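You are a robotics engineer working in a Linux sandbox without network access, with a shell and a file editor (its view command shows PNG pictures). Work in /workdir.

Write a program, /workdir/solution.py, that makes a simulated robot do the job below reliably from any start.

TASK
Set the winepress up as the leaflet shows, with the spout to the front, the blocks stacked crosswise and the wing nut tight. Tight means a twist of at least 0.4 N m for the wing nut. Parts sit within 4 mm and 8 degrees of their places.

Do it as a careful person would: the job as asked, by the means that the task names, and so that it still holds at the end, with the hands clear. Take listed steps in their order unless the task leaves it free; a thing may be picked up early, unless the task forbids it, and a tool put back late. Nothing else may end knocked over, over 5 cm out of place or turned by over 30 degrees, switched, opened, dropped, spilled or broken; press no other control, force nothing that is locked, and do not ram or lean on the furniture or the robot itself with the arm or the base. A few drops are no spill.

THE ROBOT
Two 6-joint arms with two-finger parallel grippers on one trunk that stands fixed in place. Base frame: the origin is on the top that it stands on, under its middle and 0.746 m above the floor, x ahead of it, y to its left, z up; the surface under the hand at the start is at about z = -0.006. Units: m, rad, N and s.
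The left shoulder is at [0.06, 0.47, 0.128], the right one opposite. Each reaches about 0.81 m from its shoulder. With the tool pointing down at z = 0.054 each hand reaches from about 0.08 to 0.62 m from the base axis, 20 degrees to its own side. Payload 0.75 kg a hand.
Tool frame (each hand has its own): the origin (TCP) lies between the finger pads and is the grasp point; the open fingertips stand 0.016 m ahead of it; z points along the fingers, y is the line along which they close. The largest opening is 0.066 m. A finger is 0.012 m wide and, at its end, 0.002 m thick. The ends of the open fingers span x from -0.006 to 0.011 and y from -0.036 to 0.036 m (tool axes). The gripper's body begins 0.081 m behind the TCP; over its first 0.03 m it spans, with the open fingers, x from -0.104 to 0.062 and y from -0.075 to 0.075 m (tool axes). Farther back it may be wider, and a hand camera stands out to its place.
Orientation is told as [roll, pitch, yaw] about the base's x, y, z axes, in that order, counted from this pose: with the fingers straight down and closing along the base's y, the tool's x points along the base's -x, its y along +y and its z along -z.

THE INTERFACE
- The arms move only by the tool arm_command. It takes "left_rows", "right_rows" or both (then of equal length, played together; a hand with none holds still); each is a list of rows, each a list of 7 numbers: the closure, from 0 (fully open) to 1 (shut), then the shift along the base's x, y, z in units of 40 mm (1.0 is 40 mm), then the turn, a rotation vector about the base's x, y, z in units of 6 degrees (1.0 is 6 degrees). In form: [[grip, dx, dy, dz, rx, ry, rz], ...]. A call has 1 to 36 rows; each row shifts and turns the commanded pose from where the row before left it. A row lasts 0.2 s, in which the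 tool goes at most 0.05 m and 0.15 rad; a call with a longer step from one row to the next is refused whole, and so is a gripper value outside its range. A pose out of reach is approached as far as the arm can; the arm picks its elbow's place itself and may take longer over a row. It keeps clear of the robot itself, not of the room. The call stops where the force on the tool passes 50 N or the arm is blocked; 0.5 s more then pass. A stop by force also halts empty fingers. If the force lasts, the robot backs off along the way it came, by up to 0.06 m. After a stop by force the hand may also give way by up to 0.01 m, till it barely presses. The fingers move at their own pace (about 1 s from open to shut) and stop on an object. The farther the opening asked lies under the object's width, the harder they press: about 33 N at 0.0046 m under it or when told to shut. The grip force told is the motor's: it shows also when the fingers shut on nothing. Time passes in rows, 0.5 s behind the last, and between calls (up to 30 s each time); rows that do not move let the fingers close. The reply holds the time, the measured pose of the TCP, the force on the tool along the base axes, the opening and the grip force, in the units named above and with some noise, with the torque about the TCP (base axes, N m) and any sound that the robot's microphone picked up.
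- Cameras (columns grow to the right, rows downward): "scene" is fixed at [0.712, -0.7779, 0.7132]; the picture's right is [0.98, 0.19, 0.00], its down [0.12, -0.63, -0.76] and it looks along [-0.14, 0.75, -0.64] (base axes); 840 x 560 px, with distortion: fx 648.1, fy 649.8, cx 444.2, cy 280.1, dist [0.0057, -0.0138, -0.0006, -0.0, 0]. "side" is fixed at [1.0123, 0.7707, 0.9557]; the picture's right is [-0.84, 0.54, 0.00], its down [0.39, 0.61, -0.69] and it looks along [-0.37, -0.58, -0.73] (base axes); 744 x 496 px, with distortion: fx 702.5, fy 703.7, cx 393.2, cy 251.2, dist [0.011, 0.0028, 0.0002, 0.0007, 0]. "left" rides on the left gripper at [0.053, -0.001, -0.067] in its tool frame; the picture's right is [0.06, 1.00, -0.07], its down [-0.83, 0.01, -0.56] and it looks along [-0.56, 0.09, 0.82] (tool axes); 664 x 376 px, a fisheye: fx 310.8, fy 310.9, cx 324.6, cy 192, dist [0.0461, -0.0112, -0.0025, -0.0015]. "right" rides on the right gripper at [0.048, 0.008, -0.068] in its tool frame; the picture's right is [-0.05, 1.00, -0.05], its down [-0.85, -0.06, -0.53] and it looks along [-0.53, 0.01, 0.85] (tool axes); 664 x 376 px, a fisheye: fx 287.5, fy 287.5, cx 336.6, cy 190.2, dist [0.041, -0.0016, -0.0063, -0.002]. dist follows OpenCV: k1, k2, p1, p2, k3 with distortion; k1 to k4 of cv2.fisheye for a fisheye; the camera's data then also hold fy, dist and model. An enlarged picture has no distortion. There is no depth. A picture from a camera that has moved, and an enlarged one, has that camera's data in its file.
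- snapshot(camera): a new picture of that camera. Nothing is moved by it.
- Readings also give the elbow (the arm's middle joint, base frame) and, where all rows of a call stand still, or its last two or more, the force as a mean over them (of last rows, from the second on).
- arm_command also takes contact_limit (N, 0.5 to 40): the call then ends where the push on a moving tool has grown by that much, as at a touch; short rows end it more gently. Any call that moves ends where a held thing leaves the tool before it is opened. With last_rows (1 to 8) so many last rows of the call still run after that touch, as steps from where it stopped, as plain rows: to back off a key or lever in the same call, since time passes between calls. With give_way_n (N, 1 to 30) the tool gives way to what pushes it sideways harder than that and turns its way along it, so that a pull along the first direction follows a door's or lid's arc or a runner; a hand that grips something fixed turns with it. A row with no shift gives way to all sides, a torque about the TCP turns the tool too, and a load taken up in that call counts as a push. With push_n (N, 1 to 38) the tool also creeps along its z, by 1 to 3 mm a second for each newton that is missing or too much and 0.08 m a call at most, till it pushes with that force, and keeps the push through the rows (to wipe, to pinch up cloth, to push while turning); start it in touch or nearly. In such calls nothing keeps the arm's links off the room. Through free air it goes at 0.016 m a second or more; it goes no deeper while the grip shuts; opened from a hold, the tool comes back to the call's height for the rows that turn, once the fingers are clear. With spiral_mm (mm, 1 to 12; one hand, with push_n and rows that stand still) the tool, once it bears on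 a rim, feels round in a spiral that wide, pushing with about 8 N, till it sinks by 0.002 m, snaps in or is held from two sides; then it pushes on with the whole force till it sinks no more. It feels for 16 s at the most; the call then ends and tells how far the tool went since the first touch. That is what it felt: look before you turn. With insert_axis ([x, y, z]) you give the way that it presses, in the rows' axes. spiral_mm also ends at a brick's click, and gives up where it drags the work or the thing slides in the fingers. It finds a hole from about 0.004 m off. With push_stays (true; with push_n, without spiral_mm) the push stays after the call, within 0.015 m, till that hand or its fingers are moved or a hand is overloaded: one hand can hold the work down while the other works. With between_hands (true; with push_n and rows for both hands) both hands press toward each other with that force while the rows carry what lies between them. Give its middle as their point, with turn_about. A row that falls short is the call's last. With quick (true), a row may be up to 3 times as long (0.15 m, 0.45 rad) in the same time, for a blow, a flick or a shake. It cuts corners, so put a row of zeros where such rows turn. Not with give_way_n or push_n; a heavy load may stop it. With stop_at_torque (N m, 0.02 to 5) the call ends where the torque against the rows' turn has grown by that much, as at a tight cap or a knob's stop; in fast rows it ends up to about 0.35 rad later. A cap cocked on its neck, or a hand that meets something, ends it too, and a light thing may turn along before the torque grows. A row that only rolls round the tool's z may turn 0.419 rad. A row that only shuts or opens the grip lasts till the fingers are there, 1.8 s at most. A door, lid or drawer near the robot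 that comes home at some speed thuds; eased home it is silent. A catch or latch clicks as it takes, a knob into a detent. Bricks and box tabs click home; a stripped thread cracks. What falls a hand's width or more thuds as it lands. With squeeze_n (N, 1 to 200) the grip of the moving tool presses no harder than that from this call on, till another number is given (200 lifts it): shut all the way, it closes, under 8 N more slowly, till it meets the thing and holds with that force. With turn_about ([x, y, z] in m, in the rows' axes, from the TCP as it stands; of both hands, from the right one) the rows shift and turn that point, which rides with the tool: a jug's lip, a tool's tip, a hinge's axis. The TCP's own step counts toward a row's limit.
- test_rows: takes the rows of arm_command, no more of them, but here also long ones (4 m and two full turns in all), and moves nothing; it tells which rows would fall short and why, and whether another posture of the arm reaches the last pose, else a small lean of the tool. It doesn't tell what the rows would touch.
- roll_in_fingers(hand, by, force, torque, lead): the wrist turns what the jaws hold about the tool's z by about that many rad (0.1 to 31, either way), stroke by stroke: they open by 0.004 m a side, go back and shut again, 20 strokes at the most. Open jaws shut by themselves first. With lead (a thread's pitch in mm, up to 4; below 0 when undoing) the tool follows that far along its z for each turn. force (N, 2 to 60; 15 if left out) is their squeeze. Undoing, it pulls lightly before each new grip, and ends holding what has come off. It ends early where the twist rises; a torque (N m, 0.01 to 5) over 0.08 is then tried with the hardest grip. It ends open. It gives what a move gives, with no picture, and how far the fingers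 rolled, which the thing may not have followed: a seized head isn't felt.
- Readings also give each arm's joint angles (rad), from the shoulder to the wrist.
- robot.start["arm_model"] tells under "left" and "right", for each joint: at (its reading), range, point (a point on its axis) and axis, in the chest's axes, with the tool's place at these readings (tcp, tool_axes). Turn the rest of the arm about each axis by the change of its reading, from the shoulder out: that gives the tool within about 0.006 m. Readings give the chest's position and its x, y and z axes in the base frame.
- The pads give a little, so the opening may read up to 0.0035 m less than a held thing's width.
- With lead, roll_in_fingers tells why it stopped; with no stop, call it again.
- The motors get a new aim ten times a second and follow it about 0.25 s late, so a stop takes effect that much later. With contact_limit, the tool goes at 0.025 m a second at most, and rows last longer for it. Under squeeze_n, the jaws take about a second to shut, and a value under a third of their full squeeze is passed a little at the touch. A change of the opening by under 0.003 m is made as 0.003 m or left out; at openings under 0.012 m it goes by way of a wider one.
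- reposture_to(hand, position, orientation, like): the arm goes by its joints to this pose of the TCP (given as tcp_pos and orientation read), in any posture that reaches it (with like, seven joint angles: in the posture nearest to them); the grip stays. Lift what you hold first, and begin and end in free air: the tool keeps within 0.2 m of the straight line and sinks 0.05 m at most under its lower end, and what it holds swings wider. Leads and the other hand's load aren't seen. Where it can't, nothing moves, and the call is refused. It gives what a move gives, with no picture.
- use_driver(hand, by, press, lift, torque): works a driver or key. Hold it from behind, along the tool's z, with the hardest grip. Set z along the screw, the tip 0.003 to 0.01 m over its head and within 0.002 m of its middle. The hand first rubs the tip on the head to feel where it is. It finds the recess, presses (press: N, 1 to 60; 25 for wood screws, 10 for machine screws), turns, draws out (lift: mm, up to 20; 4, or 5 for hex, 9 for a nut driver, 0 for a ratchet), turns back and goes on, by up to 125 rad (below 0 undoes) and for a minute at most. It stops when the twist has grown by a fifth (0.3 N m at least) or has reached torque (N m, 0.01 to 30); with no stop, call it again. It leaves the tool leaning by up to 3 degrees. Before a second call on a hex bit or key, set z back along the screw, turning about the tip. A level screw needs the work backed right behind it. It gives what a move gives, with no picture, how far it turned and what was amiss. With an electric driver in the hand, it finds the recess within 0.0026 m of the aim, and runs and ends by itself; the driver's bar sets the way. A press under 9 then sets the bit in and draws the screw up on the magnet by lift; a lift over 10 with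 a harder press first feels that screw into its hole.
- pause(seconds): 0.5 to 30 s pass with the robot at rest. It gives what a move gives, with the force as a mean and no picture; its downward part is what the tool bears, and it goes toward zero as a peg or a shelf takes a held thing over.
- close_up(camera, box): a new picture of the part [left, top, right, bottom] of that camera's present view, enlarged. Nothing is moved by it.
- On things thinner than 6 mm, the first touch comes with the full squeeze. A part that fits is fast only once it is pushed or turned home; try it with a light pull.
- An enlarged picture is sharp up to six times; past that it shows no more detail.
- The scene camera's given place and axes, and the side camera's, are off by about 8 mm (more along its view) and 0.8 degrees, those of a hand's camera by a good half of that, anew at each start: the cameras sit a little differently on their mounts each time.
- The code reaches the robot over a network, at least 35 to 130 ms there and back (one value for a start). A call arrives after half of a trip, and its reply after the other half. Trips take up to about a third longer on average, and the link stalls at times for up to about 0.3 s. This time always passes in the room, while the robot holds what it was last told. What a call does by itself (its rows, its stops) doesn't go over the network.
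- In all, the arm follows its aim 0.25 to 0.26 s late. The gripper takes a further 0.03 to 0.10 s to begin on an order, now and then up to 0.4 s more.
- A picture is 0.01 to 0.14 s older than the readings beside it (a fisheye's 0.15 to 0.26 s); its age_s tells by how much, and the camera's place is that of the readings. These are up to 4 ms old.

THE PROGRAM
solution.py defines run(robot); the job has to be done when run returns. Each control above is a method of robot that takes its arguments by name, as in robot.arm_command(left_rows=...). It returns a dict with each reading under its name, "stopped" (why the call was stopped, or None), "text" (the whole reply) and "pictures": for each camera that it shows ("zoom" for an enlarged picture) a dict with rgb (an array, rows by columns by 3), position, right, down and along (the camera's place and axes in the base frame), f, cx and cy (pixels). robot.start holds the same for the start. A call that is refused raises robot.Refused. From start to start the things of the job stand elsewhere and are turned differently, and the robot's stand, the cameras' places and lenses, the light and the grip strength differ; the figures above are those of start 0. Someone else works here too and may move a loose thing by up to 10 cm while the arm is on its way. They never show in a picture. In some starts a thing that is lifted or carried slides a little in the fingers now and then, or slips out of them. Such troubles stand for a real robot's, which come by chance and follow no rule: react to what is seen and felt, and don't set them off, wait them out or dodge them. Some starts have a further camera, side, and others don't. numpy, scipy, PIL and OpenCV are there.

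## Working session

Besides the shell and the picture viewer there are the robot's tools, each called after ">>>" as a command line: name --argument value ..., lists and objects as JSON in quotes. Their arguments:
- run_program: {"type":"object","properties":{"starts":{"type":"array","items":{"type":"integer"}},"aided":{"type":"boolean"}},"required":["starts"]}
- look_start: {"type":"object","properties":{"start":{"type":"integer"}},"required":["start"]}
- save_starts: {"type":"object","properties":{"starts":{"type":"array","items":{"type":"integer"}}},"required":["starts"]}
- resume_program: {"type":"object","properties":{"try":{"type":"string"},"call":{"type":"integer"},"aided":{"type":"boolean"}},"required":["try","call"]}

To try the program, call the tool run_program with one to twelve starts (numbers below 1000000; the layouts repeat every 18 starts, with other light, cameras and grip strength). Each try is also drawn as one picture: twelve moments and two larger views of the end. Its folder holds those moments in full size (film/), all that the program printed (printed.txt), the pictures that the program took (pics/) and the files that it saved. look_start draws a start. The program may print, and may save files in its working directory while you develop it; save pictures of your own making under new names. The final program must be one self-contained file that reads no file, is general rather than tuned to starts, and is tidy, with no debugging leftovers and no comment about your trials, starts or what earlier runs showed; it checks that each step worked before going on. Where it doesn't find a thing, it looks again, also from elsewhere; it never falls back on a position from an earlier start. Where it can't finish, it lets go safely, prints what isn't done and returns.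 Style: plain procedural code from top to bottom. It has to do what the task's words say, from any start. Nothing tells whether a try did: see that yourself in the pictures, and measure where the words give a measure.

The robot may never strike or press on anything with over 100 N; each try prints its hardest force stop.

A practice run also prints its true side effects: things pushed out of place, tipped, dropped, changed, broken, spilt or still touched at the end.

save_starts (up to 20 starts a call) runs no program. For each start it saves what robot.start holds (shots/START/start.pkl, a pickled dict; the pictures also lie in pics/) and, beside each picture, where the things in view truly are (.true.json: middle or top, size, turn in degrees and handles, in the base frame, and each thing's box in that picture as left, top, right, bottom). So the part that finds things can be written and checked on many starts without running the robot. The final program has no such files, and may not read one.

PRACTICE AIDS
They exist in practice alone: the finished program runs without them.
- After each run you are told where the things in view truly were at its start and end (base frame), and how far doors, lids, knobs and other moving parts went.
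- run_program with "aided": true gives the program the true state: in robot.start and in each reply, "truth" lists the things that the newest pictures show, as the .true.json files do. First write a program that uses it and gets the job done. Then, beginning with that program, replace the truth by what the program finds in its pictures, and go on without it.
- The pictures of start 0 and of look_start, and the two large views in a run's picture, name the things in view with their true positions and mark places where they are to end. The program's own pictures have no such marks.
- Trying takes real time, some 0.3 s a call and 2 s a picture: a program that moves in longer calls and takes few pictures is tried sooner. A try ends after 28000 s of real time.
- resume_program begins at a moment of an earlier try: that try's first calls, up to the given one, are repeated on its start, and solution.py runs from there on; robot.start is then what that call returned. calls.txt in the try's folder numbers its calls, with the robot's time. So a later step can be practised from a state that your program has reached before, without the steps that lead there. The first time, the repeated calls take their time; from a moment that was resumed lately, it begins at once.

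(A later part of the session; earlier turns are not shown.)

View /workdir/tmp/a.png

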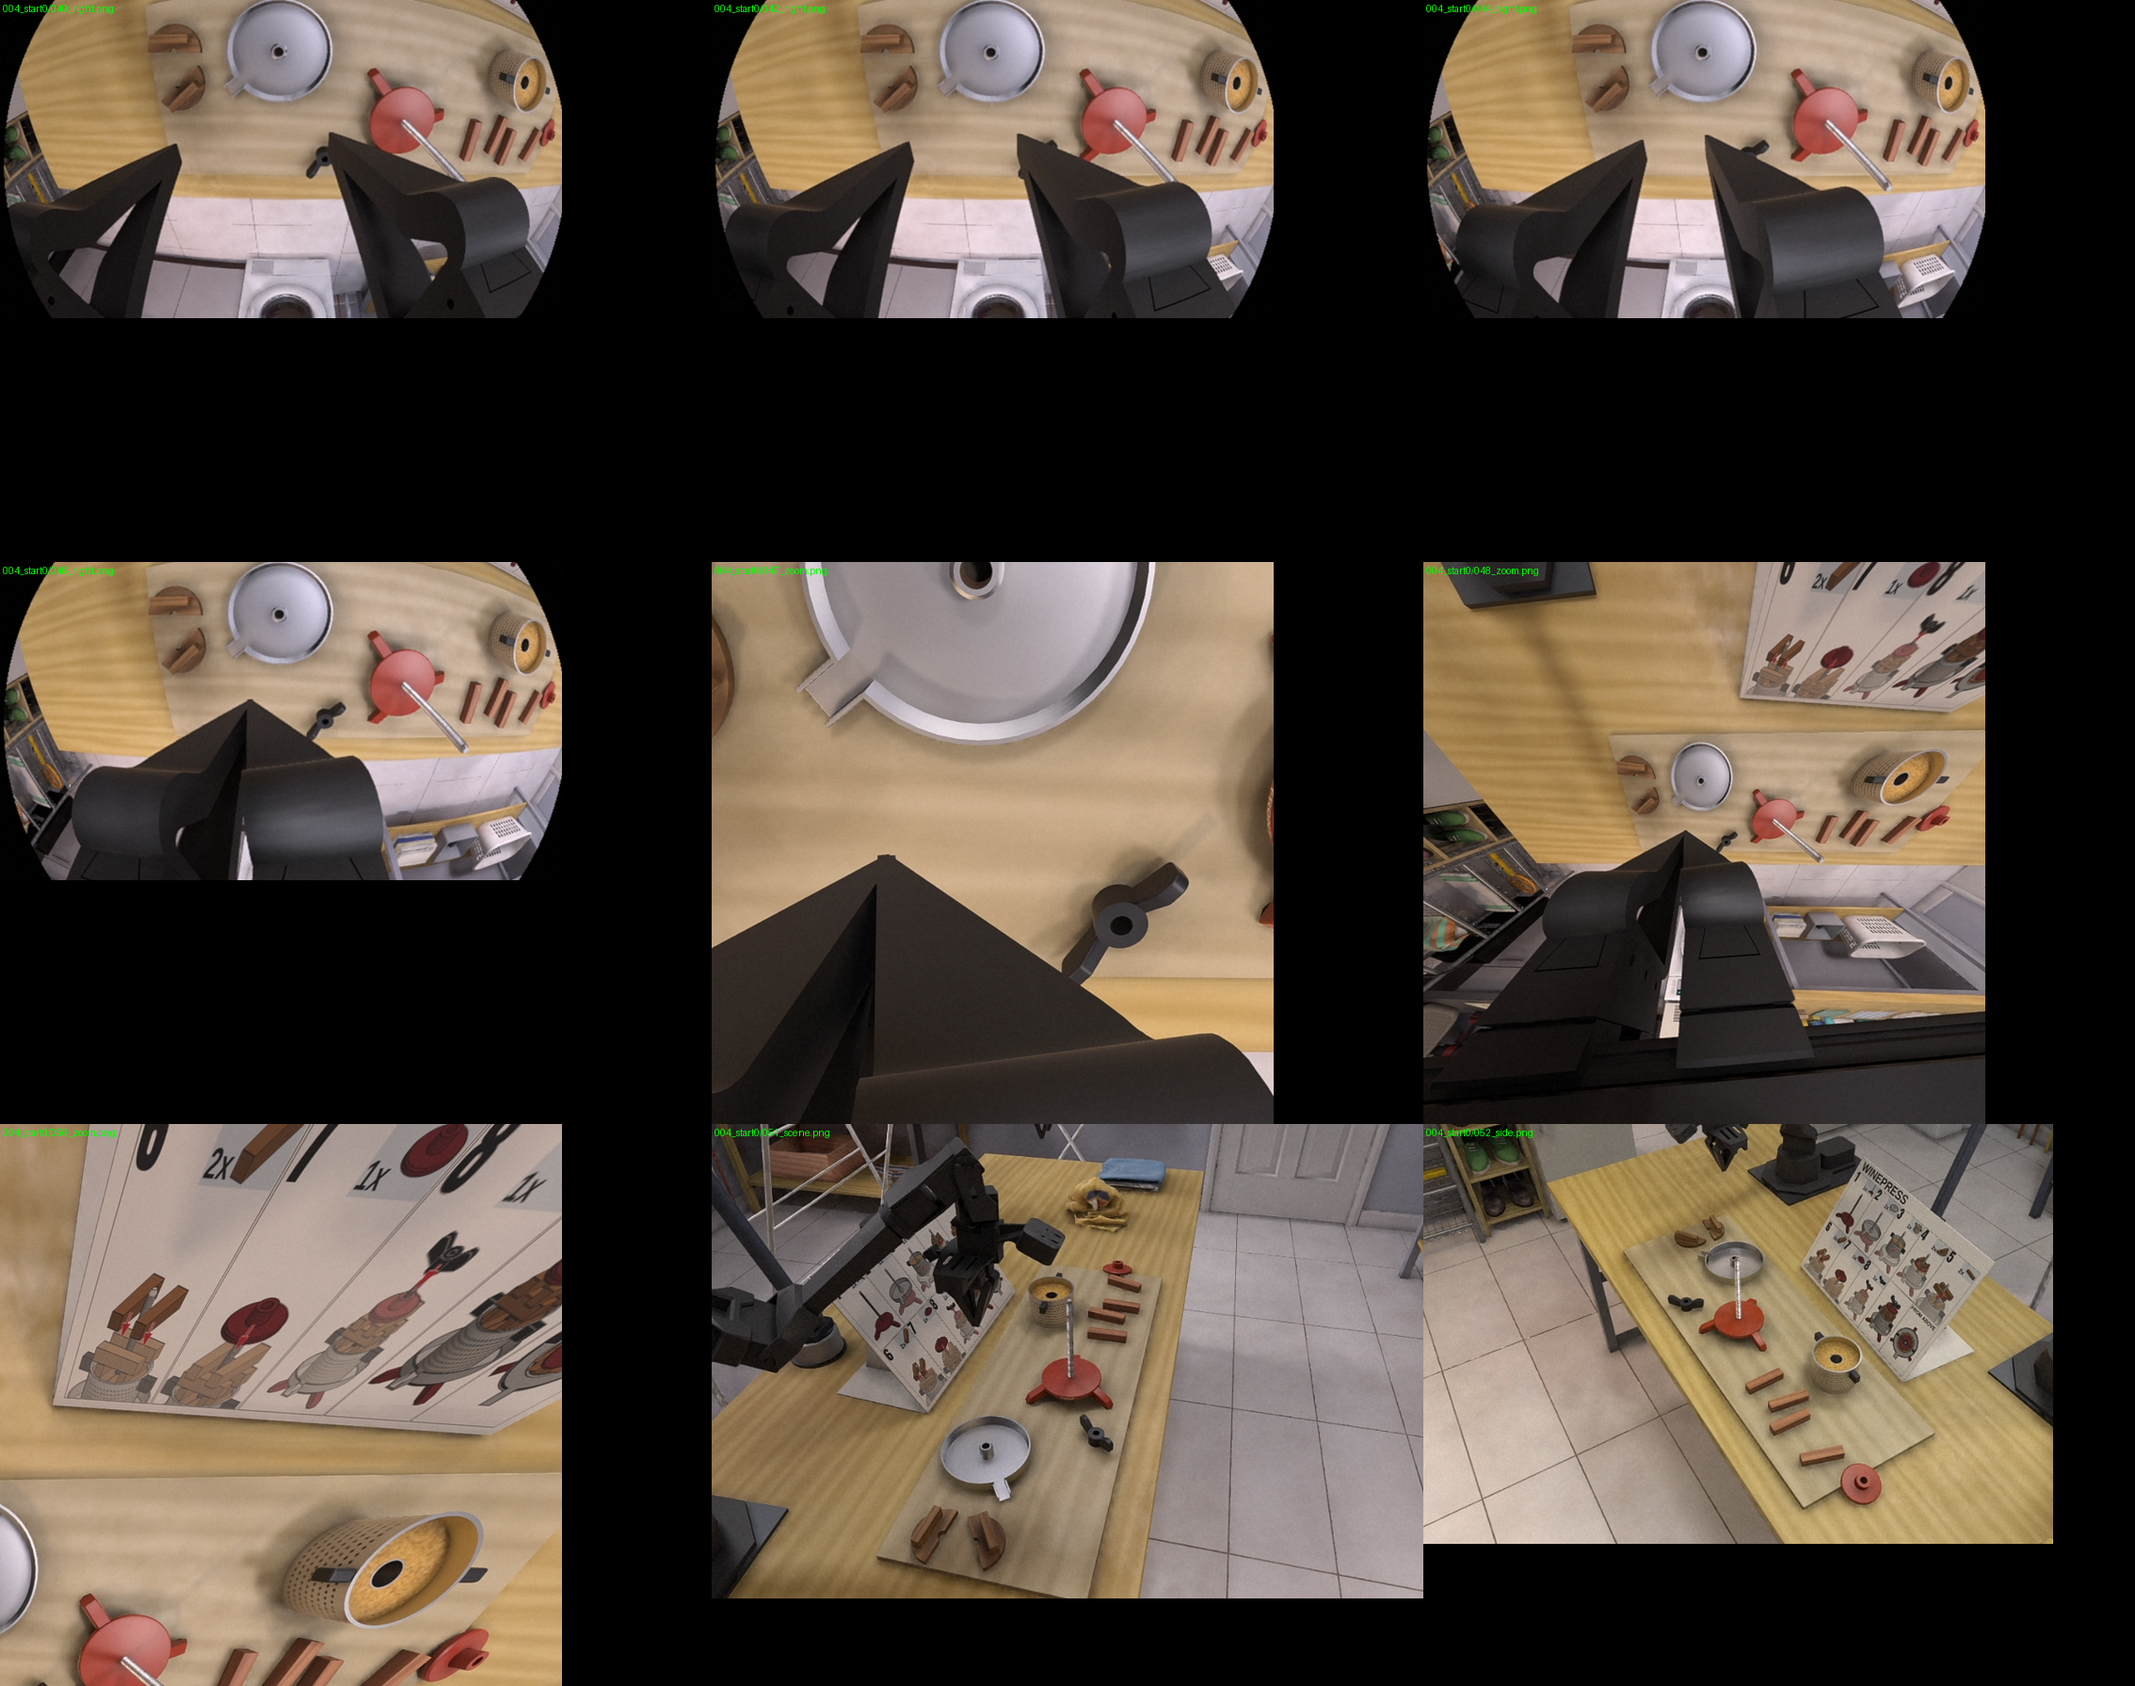

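```bash
cd /workdir; mkdir -p dev; cat > dev/base.py <<'E'
import time, pickle
import numpy as np, cv2
from scipy.spatial.transform import Rotation as Rot
DOWN=np.diag([-1.,1,-1])
SH={'left':np.array([.06,.47,.128]),'right':np.array([.06,-.47,.128])}
def rv(v): return Rot.from_rotvec(np.asarray(v,float)).as_matrix()
def lg(R): return Rot.from_matrix(R).as_rotvec()
def tool(az,tilt,flip=False):
    R=rv([0,0,np.radians(az)])@rv([0,-np.radians(tilt),0])@DOWN
    return R@rv([0,0,np.pi]) if flip else R
def pose(r,h):
    return np.array(r[h+'_tcp_pos']), Rot.from_euler('xyz',r[h+'_orientation']).as_matrix()@DOWN
S={}
def init(robot):
    S.update(robot=robot,r=robot.start,n=0,log=[],t=time.time())
    for h in SH: S[h]=pose(robot.start,h); S[h+'g']=0. if robot.start[h+'_grasp_force']<3 else 1.
    for h in SH:
        if S[h+'g']==0: S[h+'g']=float(np.clip(1-robot.start[h+'_finger_gap']/.066,0,1))
def rows(h,rr,**kw):
    r=S['robot'].arm_command(**{h+'_rows':[[float(x) for x in a] for a in rr]},**kw); S['r']=r
    if r['stopped']: print('STOPPED',r['stopped'])
    return r
def go(h,p=None,R=None,g=None,v=.03,w=.12,still=0,**kw):
    p0,R0=S[h]; p=p0 if p is None else np.array(p,float); R=R0 if R is None else R
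    if g is not None: S[h+'g']=g
    d=p-p0; a=lg(R@R0.T); n=int(max(1,np.ceil(np.linalg.norm(d)/v),np.ceil(np.linalg.norm(a)/w)))
    rr=[[S[h+'g'],*(d/n/.04),*(a/n/np.radians(6))]]*n+[[S[h+'g'],0,0,0,0,0,0]]*still
    for i in range(0,len(rr),36):
        r=rows(h,rr[i:i+36],**kw)
        if r['stopped']: S[h]=pose(r,h); return r
    S[h]=(p,R); return r
def show(tag,h):
    r=S['r']; p,R=pose(r,h)
    print(f"{tag:10s} t{r['time']:6.1f} p",np.round(p*1e3,1),'err',np.round((p-S[h][0])*1e3,1),np.round(np.degrees(lg(R@S[h][1].T)),1),'F',r[h+'_ft_force'],r[h+'_torque'],'gap',r[h+'_finger_gap'],r[h+'_grasp_force'],r.get('sound',''))
def shot(cam,box=None,tag=''):
    rb=S['robot']
    r=rb.snapshot(camera=cam) if box is None else rb.close_up(camera=cam,box=[int(round(b)) for b in box])
    p=dict(list(r['pictures'].values())[0]); S['n']+=1
    name=f"s{S['n']:03d}_{cam}_{tag}"
    cv2.imwrite(name+'.png',p['rgb'][...,::-1])
    pickle.dump(dict(cam={k:v for k,v in p.items() if k!='rgb'},name=cam,box=box,truth=r.get('truth'),r={k:v for k,v in S['r'].items() if k not in('pictures','truth','text')}),open(name+'.pkl','wb'))
    if r.get('truth'): S['truth']=r['truth']
    return p
def proj(c,P):
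    Q=(np.atleast_2d(P)-c['position'])@np.array([c['right'],c['down'],c['along']]).T
    if c.get('model')=='fisheye':
        rr=np.hypot(Q[:,0],Q[:,1]); th=np.arctan2(rr,Q[:,2]); k=c['dist']; t2=th*th
        s=th*(1+t2*(k[0]+t2*(k[1]+t2*(k[2]+t2*k[3]))))/np.maximum(rr,1e-9); xy=Q[:,:2]*s[:,None]
    else:
        xy=Q[:,:2]/Q[:,2:]
        if 'dist' in c:
            k=c['dist']; r2=(xy**2).sum(1,keepdims=True); xy=xy*(1+r2*(k[0]+r2*(k[1]+r2*k[4])))
    return xy*[c['f'],c.get('fy',c['f'])]+[c['cx'],c['cy']]
def zoom_fixed(cam,P,rad,tag=''):
    c=S['cams'][cam]; u=proj(c,np.array(P))[0]; k=max(rad*c['f']/np.linalg.norm(np.array(P)-c['position']),20)
    H,W=c['rgb'].shape[:2]
    b=[max(0,u[0]-k),max(0,u[1]-k),min(W,u[0]+k),min(H,u[1]+k)]
    if b[2]-b[0]<15 or b[3]-b[1]<15: return
    return shot(cam,b,tag)
E
cat > dev/e1.py <<'E'
def run(robot):
    init(robot); h='right'
    go(h,[.45,-.2,.24],tool(20,30)); show('a',h)
    go(h,[.52,-.06,.26],tool(42,50)); show('b',h)
    for i in range(3): go(h); show('still',h)
    for ax in (2,0,1):
        for st,n in ((.002,4),(-.002,4),(.0005,3),(-.0005,3)):
            for i in range(n):
                d=np.zeros(3); d[ax]=st; go(h,S[h][0]+d); show(f'ax{ax} {st*1e3}',h)
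    for d in ([0,0,.03],[0,0,-.03],[.02,-.02,0],[-.02,.02,0],[-.02,-.02,0],[.02,.02,0]):
        go(h,S[h][0]+d,v=.003); show(f'slow {d}',h)
        go(h,still=3); show('still',h)
        S['r']=robot.pause(seconds=2); show('pause',h)
E
cat dev/base.py dev/e1.py > solution.py
```

```text
(no output)
```

>>> run_program --starts '[0]' --aided true

```text
start 0: the program ran to its end; ended at 78 s after 65 calls; force stops 0; side effects: none; picture: runs/005_start0/film.png
truly, at the start (base frame, m): winepress stand middle [0.538, -0.009, 0.104], turned 5.0 degrees; juice pan middle [0.444, -0.222, 0.018], turned 35.0 degrees; pulp basket middle [0.449, 0.2, 0.04], turned -92.0 degrees; half moon board middle [0.401, -0.367, 0.019], turned 171.0 degrees; half moon board middle [0.49, -0.36, 0.019], turned 34.0 degrees; press block middle [0.582, 0.139, 0.014], turned 179.0 degrees; press block middle [0.57, 0.207, 0.014], turned -11.0 degrees; press block middle [0.596, 0.249, 0.014], turned -4.0 degrees; press block middle [0.591, 0.343, 0.014], turned 160.0 degrees; pressure plate middle [0.563, 0.424, 0.012], turned 142.0 degrees; wing nut middle [0.608, -0.147, 0.021], turned -43.0 degrees; yellow t-shirt middle [0.456, 0.736, 0.026], its own corners (two of the hem, then the upper outer ends) [[0.535, 0.738, -0.005], [0.462, 0.732, -0.005], [0.41, 0.836, -0.005], [0.508, 0.657, -0.005]], the middle of its top edge [0.373, 0.761, -0.001], 21% lying open; winepress leaflet middle [0.221, 0.088, 0.126], turned 84.0 degrees; winepress work board middle [0.508, -0.005, -0.001], turned 88.0 degrees
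truly, at the end (base frame, m): winepress stand middle [0.538, -0.009, 0.104], turned 5.0 degrees; juice pan middle [0.444, -0.222, 0.018], turned 35.0 degrees; pulp basket middle [0.449, 0.2, 0.04], turned -92.0 degrees; half moon board middle [0.401, -0.367, 0.019], turned 171.0 degrees; half moon board middle [0.49, -0.36, 0.019], turned 34.0 degrees; press block middle [0.582, 0.139, 0.014], turned 179.0 degrees; press block middle [0.57, 0.207, 0.014], turned -11.0 degrees; press block middle [0.596, 0.249, 0.014], turned -4.0 degrees; press block middle [0.591, 0.343, 0.014], turned 160.0 degrees; pressure plate middle [0.563, 0.424, 0.012], turned 142.0 degrees; wing nut middle [0.608, -0.147, 0.021], turned -43.0 degrees; yellow t-shirt middle [0.456, 0.736, 0.026], its own corners (two of the hem, then the upper outer ends) [[0.535, 0.738, -0.005], [0.462, 0.732, -0.005], [0.41, 0.836, -0.005], [0.508, 0.657, -0.005]], the middle of its top edge [0.373, 0.761, -0.001], 21% lying open; winepress work board middle [0.508, -0.005, -0.001], turned 88.0 degrees; winepress leaflet middle [0.221, 0.088, 0.126], turned 84.0 degrees
slow [0, 0, 0.03] t  41.4 p [519.6 -59.2 281.2] err [-0.4  0.8 -8.8] [-0.3  1.1  1.1] F [-11.7, -9.1, -9.7] [0.27, -0.27, 0.02] gap 0.0661 0.0 
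still      t  42.7 p [519.6 -59.2 281.3] err [-0.4  0.8 -8.7] [-0.3  1.1  1.1] F [-12.0, -8.5, -9.7] [0.28, -0.23, 0.02] gap 0.0661 0.0 
pause      t  45.3 p [519.6 -59.2 281.3] err [-0.4  0.8 -8.7] [-0.3  1.1  1.1] F [-11.9, -9.7, -8.3] [0.31, -0.25, -0.05] gap 0.0661 0.2 
slow [0, 0, -0.03] t  48.1 p [520.8 -58.8 251.1] err [ 0.8  1.2 -8.9] [-0.4  1.4  0.9] F [10.2, 9.8, 5.8] [-0.3, 0.25, 0.0] gap 0.0661 0.1 
still      t  49.5 p [520.8 -58.8 250.8] err [ 0.8  1.2 -9.2] [-0.4  1.4  0.9] F [11.2, 10.3, 5.5] [-0.36, 0.27, -0.03] gap 0.0661 0.0 
pause      t  52.0 p [520.8 -58.8 250.8] err [ 0.8  1.2 -9.2] [-0.4  1.4  0.9] F [11.1, 9.9, 6.2] [-0.36, 0.3, 0.04] gap 0.0661 0.2 
slow [0.02, -0.02, 0] t  54.8 p [539.9 -80.4 253.2] err [-0.1 -0.4 -6.8] [-0.2  1.2  0.8] F [-7.5, -4.1, -4.4] [0.07, -0.26, -0.07] gap 0.0661 0.0 
still      t  56.2 p [539.9 -80.5 253.2] err [-0.1 -0.5 -6.8] [-0.2  1.2  0.8] F [-9.9, -6.9, -6.1] [0.16, -0.33, -0.05] gap 0.0661 0.1 
pause      t  58.8 p [539.9 -80.5 253.2] err [-0.1 -0.5 -6.8] [-0.2  1.2  0.8] F [-10.6, -7.0, -6.3] [0.17, -0.34, -0.08] gap 0.0661 0.0 
slow [-0.02, 0.02, 0] t  61.4 p [521.6 -60.1 250. ] err [  1.6  -0.1 -10. ] [-0.5  1.3  0.9] F [9.1, 6.2, 3.6] [-0.17, 0.31, 0.01] gap 0.0661 0.1 
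still      t  62.7 p [521.6 -60.1 250. ] err [  1.6  -0.1 -10. ] [-0.5  1.3  0.9] F [8.7, 5.7, 3.8] [-0.14, 0.28, -0.02] gap 0.0661 0.0 
pause      t  65.3 p [521.6 -60.1 250. ] err [  1.6  -0.1 -10. ] [-0.5  1.3  0.9] F [8.5, 6.3, 4.2] [-0.12, 0.25, 0.0] gap 0.0661 0.1 
slow [-0.02, -0.02, 0] t  67.9 p [502.  -77.5 242.9] err [  2.    2.5 -17.1] [-1.  2.  1.] F [14.6, 14.6, 4.7] [-0.3, 0.31, 0.0] gap 0.0661 0.0 
still      t  69.2 p [501.7 -77.8 243.2] err [  1.7   2.2 -16.8] [-1.  2.  1.] F [15.5, 14.4, 4.7] [-0.36, 0.28, 0.01] gap 0.0661 0.0 
pause      t  71.8 p [501.7 -77.8 243.2] err [  1.7   2.2 -16.8] [-1.  2.  1.] F [15.1, 13.9, 4.1] [-0.3, 0.28, 0.01] gap 0.0661 0.0 
slow [0.02, 0.02, 0] t  74.4 p [518.4 -62.6 258.8] err [-1.6 -2.6 -1.2] [0.2 0.7 0.9] F [-13.8, -13.7, -8.0] [0.27, -0.24, -0.03] gap 0.0661 0.1 
still      t  75.8 p [518.4 -62.5 258.6] err [-1.6 -2.5 -1.4] [0.2 0.7 0.9] F [-14.6, -13.7, -7.5] [0.27, -0.19, 0.03] gap 0.0661 0.1 
pause      t  78.3 p [518.4 -62.5 258.6] err [-1.6 -2.5 -1.4] [0.2 0.7 0.9] F [-14.3, -13.2, -7.2] [0.25, -0.25, 0.02] gap 0.0661 0.0
```

```bash
cd /workdir; cat $(ls -d runs/* | tail -1)/printed.txt | sed 's/gap.*//; s/  */ /g'
```

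```text
a t 1.8 p [ 448.8 -200.4 232.5] err [-1.2 -0.4 -7.5] [-0.3 1.6 0.4] F [12.0, 10.5, 5.3] [-0.26, 0.2, -0.07] 
b t 3.6 p [518.3 -64.3 257.9] err [-1.7 -4.3 -2.1] [-0. 1.3 0.4] F [-14.0, -11.3, -5.3] [-0.34, 0.27, -0.02] 
still t 4.4 p [519.4 -62.7 258.4] err [-0.6 -2.7 -1.6] [-0. 0.9 0.7] F [-11.2, -8.9, -3.7] [-0.29, 0.26, -0.02] 
still t 5.2 p [519.4 -62.7 258.4] err [-0.6 -2.7 -1.6] [-0. 0.9 0.7] F [-11.5, -9.1, -2.3] [-0.32, 0.28, 0.01] 
still t 5.9 p [519.4 -62.7 258.4] err [-0.6 -2.7 -1.6] [-0. 0.9 0.7] F [-10.5, -7.5, -2.3] [-0.35, 0.3, 0.0] 
ax2 2.0 t 6.7 p [519.5 -62.2 260. ] err [-0.5 -2.2 -2. ] [0.1 0.8 0.7] F [-12.6, -11.4, -8.1] [0.28, -0.28, -0.03] 
ax2 2.0 t 7.5 p [519.5 -62. 261.8] err [-0.5 -2. -2.2] [0.1 0.8 0.7] F [-13.4, -11.5, -7.6] [0.2, -0.32, -0.03] 
ax2 2.0 t 8.3 p [519.1 -62.2 263.3] err [-0.9 -2.2 -2.7] [0. 0.9 0.7] F [-13.3, -11.9, -8.0] [0.24, -0.27, -0.03] 
ax2 2.0 t 9.0 p [519.1 -62.4 264.7] err [-0.9 -2.4 -3.3] [0. 0.9 0.8] F [-13.1, -12.4, -7.7] [0.24, -0.29, 0.02] 
ax2 -2.0 t 9.8 p [519.1 -62.4 264.8] err [-0.9 -2.4 -1.2] [0. 0.9 0.8] F [-5.4, -5.9, -0.6] [-0.14, 0.16, -0.02] 
ax2 -2.0 t 10.6 p [519.3 -62.2 265.1] err [-0.7 -2.2 1.1] [0.1 0.7 0.8] F [-5.4, -4.5, 0.8] [-0.32, 0.27, 0.02] 
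ax2 -2.0 t 11.4 p [520.1 -61.9 265.2] err [ 0.1 -1.9 3.2] [0.3 0.5 0.7] F [4.6, 3.4, 6.3] [-0.32, 0.26, 0.01] 
ax2 -2.0 t 12.2 p [520.4 -61.6 265. ] err [ 0.4 -1.6 5. ] [0.5 0.4 0.7] F [3.2, 1.2, 6.4] [-0.33, 0.3, 0.04] 
ax2 0.5 t 12.9 p [519.9 -61.5 262.8] err [-0.1 -1.5 2.3] [0.3 0.6 0.7] F [3.8, 4.6, 7.2] [-0.32, 0.3, 0.0] 
ax2 0.5 t 13.7 p [519.8 -61.5 262.8] err [-0.2 -1.5 1.8] [0.3 0.6 0.8] F [-3.1, -1.9, 2.6] [-0.13, 0.09, -0.03] 
ax2 0.5 t 14.5 p [519.8 -61.4 262.8] err [-0.2 -1.4 1.3] [0.3 0.6 0.8] F [1.0, 1.0, 2.1] [-0.02, 0.01, -0.03] 
ax2 -0.5 t 15.3 p [519.8 -61.5 262.7] err [-0.2 -1.5 1.7] [0.3 0.6 0.8] F [4.5, 3.1, 6.0] [-0.23, 0.22, 0.03] 
ax2 -0.5 t 16.0 p [519.8 -61.5 262.6] err [-0.2 -1.5 2.1] [0.3 0.6 0.8] F [4.6, 3.9, 7.2] [-0.26, 0.22, 0.05] 
ax2 -0.5 t 16.8 p [519.9 -61.4 262.8] err [-0.1 -1.4 2.8] [0.3 0.6 0.8] F [2.4, 2.2, 6.6] [-0.35, 0.28, 0.0] 
ax0 2.0 t 17.6 p [520. -61.2 260.4] err [-2. -1.2 0.4] [0.2 0.7 0.9] F [-13.1, -8.8, -4.9] [-0.04, -0.05, -0.04] 
ax0 2.0 t 18.4 p [521.3 -61.5 258.9] err [-2.7 -1.5 -1.1] [0.1 0.8 0.9] F [-15.0, -11.9, -7.1] [0.01, -0.12, 0.04] 
ax0 2.0 t 19.1 p [523.6 -60.7 259.8] err [-2.4 -0.7 -0.2] [0.1 0.6 0.9] F [-15.3, -12.5, -8.1] [0.2, -0.33, -0.04] 
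ax0 2.0 t 19.9 p [525.5 -61.2 259.4] err [-2.5 -1.2 -0.6] [0.1 0.6 0.9] F [-16.2, -12.7, -7.9] [0.19, -0.34, -0.02] 
ax0 -2.0 t 20.7 p [525.6 -61.2 259.4] err [-0.4 -1.2 -0.6] [0.1 0.6 0.9] F [-5.0, -4.5, -0.6] [0.07, -0.03, 0.0] 
ax0 -2.0 t 21.5 p [525.6 -61.2 259.4] err [ 1.6 -1.2 -0.6] [0.1 0.6 0.9] F [5.9, 3.3, 4.9] [0.03, 0.05, 0.05] 
ax0 -2.0 t 22.2 p [523.9 -61.2 255. ] err [ 1.9 -1.2 -5. ] [-0.2 1. 0.9] F [9.7, 6.3, 6.2] [-0.15, 0.32, 0.04] 
ax0 -2.0 t 23.0 p [522.6 -60.4 252.4] err [ 2.6 -0.4 -7.6] [-0.4 1.3 0.9] F [10.1, 8.0, 6.5] [-0.22, 0.37, 0.08] 
ax0 0.5 t 23.8 p [522.3 -60.1 252.3] err [ 1.8 -0.1 -7.7] [-0.4 1.3 0.9] F [7.7, 6.7, 4.8] [-0.3, 0.28, 0.01] 
ax0 0.5 t 24.6 p [522.3 -60.1 252.3] err [ 1.3 -0.1 -7.7] [-0.4 1.3 0.9] F [8.8, 6.5, 4.5] [-0.25, 0.31, 0.01] 
ax0 0.5 t 25.4 p [522.3 -60.1 252.3] err [ 0.8 -0.1 -7.7] [-0.4 1.3 0.9] F [1.9, 1.7, 0.8] [-0.17, 0.11, 0.01] 
ax0 -0.5 t 26.1 p [522.3 -60.1 252.3] err [ 1.3 -0.1 -7.7] [-0.4 1.3 0.9] F [8.9, 8.6, 4.8] [-0.31, 0.28, 0.04] 
ax0 -0.5 t 26.9 p [522.3 -60.3 250.7] err [ 1.8 -0.3 -9.3] [-0.4 1.4 0.9] F [12.4, 8.7, 6.7] [-0.23, 0.34, 0.04] 
ax0 -0.5 t 27.7 p [522. -59.9 250.6] err [ 2. 0.1 -9.4] [-0.4 1.4 0.9] F [11.4, 9.5, 5.7] [-0.25, 0.35, 0.07] 
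ax1 2.0 t 28.5 p [520.9 -58.8 250.5] err [ 0.9 -0.8 -9.5] [-0.4 1.4 0.9] F [6.7, 4.6, 2.3] [-0.17, 0.31, 0.02] 
ax1 2.0 t 29.3 p [519.9 -57.8 250.4] err [-0.1 -1.8 -9.6] [-0.4 1.4 0.9] F [-3.9, -4.2, -3.7] [0.01, 0.09, 0.01] 
ax1 2.0 t 30.0 p [520.1 -56.2 254.8] err [ 0.1 -2.2 -5.2] [-0.1 1. 0.9] F [-12.3, -11.4, -7.1] [0.32, -0.22, 0.03] 
ax1 2.0 t 30.8 p [519.6 -54.7 259. ] err [-0.4 -2.7 -1. ] [0.1 0.6 0.8] F [-14.1, -13.8, -7.6] [0.3, -0.24, 0.0] 
ax1 -2.0 t 31.6 p [519.6 -54.7 259.2] err [-0.4 -0.7 -0.8] [0.1 0.6 0.8] F [0.4, -0.7, 0.8] [0.03, -0.05, -0.03] 
ax1 -2.0 t 32.4 p [519.5 -55. 257.1] err [-0.5 1. -2.9] [-0. 0.9 0.9] F [6.4, 6.2, 5.3] [-0.32, 0.27, -0.03] 
ax1 -2.0 t 33.1 p [519.8 -56.5 253.9] err [-0.2 1.5 -6.1] [-0.2 1.2 0.9] F [8.6, 8.5, 6.7] [-0.37, 0.23, -0.01] 
ax1 -2.0 t 33.9 p [520.6 -58.4 250.1] err [ 0.6 1.6 -9.9] [-0.4 1.5 1. ] F [10.9, 10.0, 6.1] [-0.33, 0.27, 0.0] 
ax1 0.5 t 34.7 p [520.5 -58.6 249.6] err [ 0.5 0.9 -10.4] [-0.4 1.5 1. ] F [4.9, 4.8, 2.5] [-0.31, 0.25, 0.01] 
ax1 0.5 t 35.5 p [520.5 -58.6 249.6] err [ 0.5 0.4 -10.4] [-0.4 1.5 1. ] F [1.6, 3.4, 0.6] [-0.22, 0.18, 0.04] 
ax1 0.5 t 36.3 p [520.5 -58.6 249.6] err [ 0.5 -0.1 -10.4] [-0.4 1.5 1. ] F [-4.9, -5.2, -4.0] [-0.13, 0.06, -0.01] 
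ax1 -0.5 t 37.0 p [520.5 -58.6 249.6] err [ 0.5 0.4 -10.4] [-0.4 1.5 1. ] F [1.0, 0.9, 0.2] [-0.18, 0.22, 0.03] 
ax1 -0.5 t 37.8 p [520.6 -58.6 249.6] err [ 0.6 0.9 -10.4] [-0.4 1.5 1. ] F [5.0, 6.0, 2.6] [-0.36, 0.25, 0.0] 
ax1 -0.5 t 38.6 p [520.6 -58.6 249.6] err [ 0.6 1.4 -10.4] [-0.4 1.5 1. ] F [4.7, 5.2, 3.7] [-0.34, 0.22, -0.02] 
slow [0, 0, 0.03] t 41.4 p [519.6 -59.2 281.2] err [-0.4 0.8 -8.8] [-0.3 1.1 1.1] F [-11.7, -9.1, -9.7] [0.27, -0.27, 0.02] 
still t 42.7 p [519.6 -59.2 281.3] err [-0.4 0.8 -8.7] [-0.3 1.1 1.1] F [-12.0, -8.5, -9.7] [0.28, -0.23, 0.02] 
pause t 45.3 p [519.6 -59.2 281.3] err [-0.4 0.8 -8.7] [-0.3 1.1 1.1] F [-11.9, -9.7, -8.3] [0.31, -0.25, -0.05] 
slow [0, 0, -0.03] t 48.1 p [520.8 -58.8 251.1] err [ 0.8 1.2 -8.9] [-0.4 1.4 0.9] F [10.2, 9.8, 5.8] [-0.3, 0.25, 0.0] 
still t 49.5 p [520.8 -58.8 250.8] err [ 0.8 1.2 -9.2] [-0.4 1.4 0.9] F [11.2, 10.3, 5.5] [-0.36, 0.27, -0.03] 
pause t 52.0 p [520.8 -58.8 250.8] err [ 0.8 1.2 -9.2] [-0.4 1.4 0.9] F [11.1, 9.9, 6.2] [-0.36, 0.3, 0.04] 
slow [0.02, -0.02, 0] t 54.8 p [539.9 -80.4 253.2] err [-0.1 -0.4 -6.8] [-0.2 1.2 0.8] F [-7.5, -4.1, -4.4] [0.07, -0.26, -0.07] 
still t 56.2 p [539.9 -80.5 253.2] err [-0.1 -0.5 -6.8] [-0.2 1.2 0.8] F [-9.9, -6.9, -6.1] [0.16, -0.33, -0.05] 
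pause t 58.8 p [539.9 -80.5 253.2] err [-0.1 -0.5 -6.8] [-0.2 1.2 0.8] F [-10.6, -7.0, -6.3] [0.17, -0.34, -0.08] 
slow [-0.02, 0.02, 0] t 61.4 p [521.6 -60.1 250. ] err [ 1.6 -0.1 -10. ] [-0.5 1.3 0.9] F [9.1, 6.2, 3.6] [-0.17, 0.31, 0.01] 
still t 62.7 p [521.6 -60.1 250. ] err [ 1.6 -0.1 -10. ] [-0.5 1.3 0.9] F [8.7, 5.7, 3.8] [-0.14, 0.28, -0.02] 
pause t 65.3 p [521.6 -60.1 250. ] err [ 1.6 -0.1 -10. ] [-0.5 1.3 0.9] F [8.5, 6.3, 4.2] [-0.12, 0.25, 0.0] 
slow [-0.02, -0.02, 0] t 67.9 p [502. -77.5 242.9] err [ 2. 2.5 -17.1] [-1. 2. 1.] F [14.6, 14.6, 4.7] [-0.3, 0.31, 0.0] 
still t 69.2 p [501.7 -77.8 243.2] err [ 1.7 2.2 -16.8] [-1. 2. 1.] F [15.5, 14.4, 4.7] [-0.36, 0.28, 0.01] 
pause t 71.8 p [501.7 -77.8 243.2] err [ 1.7 2.2 -16.8] [-1. 2. 1.] F [15.1, 13.9, 4.1] [-0.3, 0.28, 0.01] 
slow [0.02, 0.02, 0] t 74.4 p [518.4 -62.6 258.8] err [-1.6 -2.6 -1.2] [0.2 0.7 0.9] F [-13.8, -13.7, -8.0] [0.27, -0.24, -0.03] 
still t 75.8 p [518.4 -62.5 258.6] err [-1.6 -2.5 -1.4] [0.2 0.7 0.9] F [-14.6, -13.7, -7.5] [0.27, -0.19, 0.03] 
pause t 78.3 p [518.4 -62.5 258.6] err [-1.6 -2.5 -1.4] [0.2 0.7 0.9] F [-14.3, -13.2, -7.2] [0.25, -0.25, 0.02] 
```

```bash
cd /workdir; cat >> dev/base.py <<'E'
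UP=np.hypot(.3,.05955); BEND=np.arctan2(.05955,.3); FORE=.3; HAND=.19974
CT=np.array([[0,0,1.],[0,1,0],[-1,0,0]])
SG={'right':np.ones(6),'left':np.array([-1,1,1,-1,1,-1.])}
LO=np.array([-3.054,-1.815,.035,-3.054,-1.832,-3.054]); HI=np.array([3.054,1.2217,3.1067,3.054,2.199,3.054])
def Rx(a): return rv([a,0,0])
def Ry(a): return rv([0,a,0])
def Rz(a): return rv([0,0,a])
def fk(h,q):
    A=Rz(q[0]); e=SH[h]+A@[UP*np.sin(q[1]+BEND),0,UP*np.cos(q[1]+BEND)]
    F=A@Ry(q[1]+q[2]-np.pi/2); w=e+FORE*F[:,0]
    R=F@Rx(q[3])@Ry(q[4])@Rx(q[5])@CT
    return w+HAND*R[:,2],R
def ik(h,p,R,near=None):
    w=p-HAND*R[:,2]-SH[h]; q0=np.arctan2(w[1],w[0]); r=np.hypot(w[0],w[1]); d=np.hypot(r,w[2])
    if d>UP+FORE: return None
    el=np.arctan2(w[2],r); a=np.arccos((UP**2+d*d-FORE**2)/(2*UP*d)); b=np.arccos((FORE**2+d*d-UP**2)/(2*FORE*d))
    q1=np.pi/2-el-a-BEND; q2=np.pi/2-(el-b)-q1
    M=(Rz(q0)@Ry(q1+q2-np.pi/2)).T@R@CT.T
    q4=np.arccos(np.clip(M[0,0],-1,1)); q3=np.arctan2(M[1,0],-M[2,0]); q5=np.arctan2(M[0,1],M[0,2])
    q=np.array([q0,q1,q2,q3,q4,q5])
    if near is not None:
        o=q+[0,0,0,np.pi,-2*q4,np.pi]; o=(o+np.pi)%(2*np.pi)-np.pi
        if np.abs(o-near).sum()<np.abs(q-near).sum(): q=o
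    return q
def joints(r,h): return np.delete(r[h+'_joint angles'],2)*SG[h]
def goj(h,p,R,g=None):
    qa=ik(h,*S[h],joints(S['r'],h)); qb=ik(h,np.array(p,float),R)
    if qb is None or (qb<LO).any() or (qb>HI).any() or qb[4]>1.9: print('no reach',p,qb); return False
    if g is not None: S[h+'g']=g
    n=int(np.ceil(max(np.abs(qb-qa)[:3].sum()/.06,np.abs(qb-qa).sum()/.14)))+1
    rr=[];pp,RR=S[h]
    for i in range(1,n+1):
        a,B=fk(h,qa+(qb-qa)*i/n); rr.append([S[h+'g'],*((a-pp)/.04),*(lg(B@RR.T)/np.radians(6))]); pp,RR=a,B
    rr+=[[S[h+'g'],0,0,0,0,0,0]]*3
    for i in range(0,len(rr),36):
        r=rows(h,rr[i:i+36])
        if r['stopped']: S[h]=pose(r,h); return False
    S[h]=(pp,RR); return True
def mount(h):
    c=S['cams'][h]; p,R=pose(S['robot'].start,h)
    return R.T@(c['position']-p),R.T@np.array([c['right'],c['down'],c['along']]).T
def handcam(h):
    c=dict(S['cams'][h]); t,M=mount(h); p,R=pose(S['r'],h); c['position']=p+R@t; c['right'],c['down'],c['along']=(R@M).T
    return c
def things(name): return [t for t in S['truth'] if t['name']==name]
E
cat > dev/e2.py <<'E'
def view(h,P,az,tilt,flip,dist,tag,k=110):
    R=tool(az,tilt,flip); t,M=mount(h)
    d=R@M@np.array([0,-np.sin(.4),np.cos(.4)])
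    p=np.array(P)-d*dist-R@t
    if not goj(h,p,R): return
    u=proj(handcam(h),np.array(P))[0]
    shot(h,[u[0]-k,max(0,u[1]-k*.55),u[0]+k,u[1]+k*.55],tag)
def run(robot):
    init(robot); S['cams']=robot.start['pictures']; S['truth']=T=robot.start['truth']
    C=lambda n,i=0: np.array([t for t in T if t['name']==n][i]['centre'])
    h='right'
    goj(h,[.36,-.35,.24],tool(0,0))
    for n,i,rad in (('winepress stand',0,.125),('juice pan',0,.11),('pulp basket',0,.09),('half moon board',0,.07),('half moon board',1,.07),('press block',0,.07),('pressure plate',0,.06),('wing nut',0,.06)):
        for c in ('scene','side'): zoom_fixed(c,C(n,i),rad,n.split()[-1])
    zoom_fixed('scene',C('winepress stand')+[0,0,.09],.04,'tip')
    zoom_fixed('scene',C('winepress stand')+[0,-.05,-.08],.04,'front')
    view(h,C('half moon board'),0,0,False,.17,'moon',90)
    view(h,C('half moon board'),80,25,False,.2,'moon',80)
    view(h,C('half moon board',1),20,55,False,.2,'moon',80)
    view(h,C('half moon board',1),-50,45,False,.2,'moon',80)
    view(h,C('juice pan'),0,0,False,.22,'pan')
    view(h,C('juice pan'),60,50,False,.25,'pan')
    view(h,C('wing nut'),40,55,False,.2,'nut',80)
    view(h,C('wing nut'),0,20,False,.17,'nut',80)
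    view(h,C('winepress stand')+[0,0,-.08],80,55,False,.26,'stand')
    view(h,C('winepress stand')+[0,-.05,-.08],85,55,False,.2,'front',50)
    goj(h,[.45,-.2,.22],tool(40,60))
    view(h,C('winepress stand')+[0,0,.085],45,80,False,.14,'tip',55)
    goj(h,[.33,-.4,.24],tool(0,0))
    h='left'
    goj(h,[.42,.45,.24],tool(0,0)); goj(h,[.42,.4,.24],tool(-90,0))
    goj(h,[.42,.3,.22],tool(-186,0))
    for y in (.23,.14,.05):
        if goj(h,[.39,y,.17],tool(-186,0)):
            shot(h,None,'leaf')
            for bx in ([250,60,400,200],[250,170,400,300]): shot(h,bx,'leaf')
    goj(h,[.42,.3,.22],tool(-186,0)); goj(h,[.42,.4,.24],tool(-90,0)); goj(h,[.42,.4,.24],tool(0,0))
    view(h,C('pulp basket'),-30,0,False,.22,'basket')
    view(h,C('pulp basket'),-50,50,False,.22,'basket')
    view(h,C('pressure plate'),0,0,False,.17,'plate',80)
    view(h,C('pressure plate'),0,55,False,.2,'plate',80)
    view(h,C('press block',3),-50,45,False,.2,'block',80)
    goj(h,[.33,.6,.24],tool(0,0))
    L=C('winepress leaflet'); a=np.radians(84); e=np.array([np.cos(a),np.sin(a),0]); n=np.array([e[1],-e[0],0])
    for c in ('scene','side'):
        for dy in (-.16,-.08,0,.08,.16):
            for dn,z in ((.07,.05),(.0,.16)):
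                zoom_fixed(c,[*(L+e*dy+n*dn)[:2],z],.06,'leaf')
    print('done')
E
cat dev/base.py dev/e2.py > solution.py
```

```text
(no output)
```

>>> run_program --starts '[36]' --aided true

```text
start 36: the program ran to its end; ended at 216 s after 100 calls; force stops 0; side effects: none; picture: runs/006_start36/film.png
truly, at the start (base frame, m): winepress stand middle [0.538, -0.009, 0.104], turned 5.0 degrees; juice pan middle [0.444, -0.222, 0.018], turned 35.0 degrees; pulp basket middle [0.449, 0.2, 0.04], turned -92.0 degrees; half moon board middle [0.401, -0.367, 0.019], turned 171.0 degrees; half moon board middle [0.49, -0.36, 0.019], turned 34.0 degrees; press block middle [0.582, 0.139, 0.014], turned 179.0 degrees; press block middle [0.57, 0.207, 0.014], turned -11.0 degrees; press block middle [0.596, 0.25, 0.014], turned -4.0 degrees; press block middle [0.591, 0.343, 0.014], turned 160.0 degrees; pressure plate middle [0.563, 0.425, 0.012], turned 142.0 degrees; wing nut middle [0.608, -0.147, 0.021], turned -43.0 degrees; yellow t-shirt middle [0.455, 0.736, 0.026], its own corners (two of the hem, then the upper outer ends) [[0.535, 0.738, -0.005], [0.462, 0.732, -0.005], [0.409, 0.836, -0.005], [0.508, 0.658, -0.005]], the middle of its top edge [0.372, 0.761, -0.001], 21% lying open; winepress leaflet middle [0.221, 0.088, 0.126], turned 84.0 degrees; winepress work board middle [0.508, -0.005, -0.001], turned 88.0 degrees
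truly, at the end (base frame, m): winepress stand middle [0.538, -0.009, 0.104], turned 5.0 degrees; juice pan middle [0.444, -0.222, 0.018], turned 35.0 degrees; pulp basket middle [0.449, 0.2, 0.04], turned -92.0 degrees; half moon board middle [0.401, -0.367, 0.019], turned 171.0 degrees; half moon board middle [0.49, -0.36, 0.019], turned 34.0 degrees; press block middle [0.582, 0.139, 0.014], turned 179.0 degrees; press block middle [0.57, 0.207, 0.014], turned -11.0 degrees; press block middle [0.596, 0.25, 0.014], turned -4.0 degrees; press block middle [0.591, 0.343, 0.014], turned 160.0 degrees; pressure plate middle [0.563, 0.425, 0.012], turned 142.0 degrees; wing nut middle [0.608, -0.147, 0.021], turned -43.0 degrees; yellow t-shirt middle [0.455, 0.736, 0.026], its own corners (two of the hem, then the upper outer ends) [[0.535, 0.738, -0.005], [0.462, 0.732, -0.005], [0.409, 0.836, -0.005], [0.508, 0.658, -0.005]], the middle of its top edge [0.372, 0.761, -0.001], 21% lying open
no reach [ 0.49029041 -0.05239758  0.21201228] [ 0.76313084  0.29368742  1.80540737  3.07836023  0.35437369 -3.08614703]
done
```

```bash
cd /workdir; D=$(ls -d runs/* | tail -1); ls $D | grep png | tr '\n' ' '
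```

```text
film.png s001_scene_stand.png s002_side_stand.png s003_scene_pan.png s004_side_pan.png s005_scene_basket.png s006_side_basket.png s007_scene_board.png s008_side_board.png s009_scene_board.png s010_side_board.png s011_scene_block.png s012_side_block.png s013_scene_plate.png s014_side_plate.png s015_scene_nut.png s016_side_nut.png s017_scene_tip.png s018_scene_front.png s019_right_moon.png s020_right_moon.png s021_right_moon.png s022_right_moon.png s023_right_pan.png s024_right_pan.png s025_right_nut.png s026_right_nut.png s027_right_stand.png s028_right_front.png s029_left_leaf.png s030_left_leaf.png s031_left_leaf.png s032_left_leaf.png s033_left_leaf.png s034_left_leaf.png s035_left_leaf.png s036_left_leaf.png s037_left_leaf.png s038_left_basket.png s039_left_basket.png s040_left_plate.png s041_left_plate.png s042_left_block.png s043_scene_leaf.png s044_scene_leaf.png s045_scene_leaf.png s046_scene_leaf.png s047_scene_leaf.png s048_scene_leaf.png s049_scene_leaf.png s050_scene_leaf.png s051_scene_leaf.png s052_scene_leaf.png s053_side_leaf.png s054_side_leaf.png s055_side_leaf.png s056_side_leaf.png s057_side_leaf.png s058_side_leaf.png s059_side_leaf.png s060_side_leaf.png s061_side_leaf.png s062_side_leaf.png 
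```

```bash
cd /workdir; D=runs/006_start36; python3 mont.py tmp/a.png 4 0.72 $D/s019*.png $D/s02[1-8]*.png $D/s038*.png $D/s039*.png $D/s041*.png;  python3 mont.py tmp/b.png 3 0.9 $D/s03[013467]*.png
```

```text
(no output)
```

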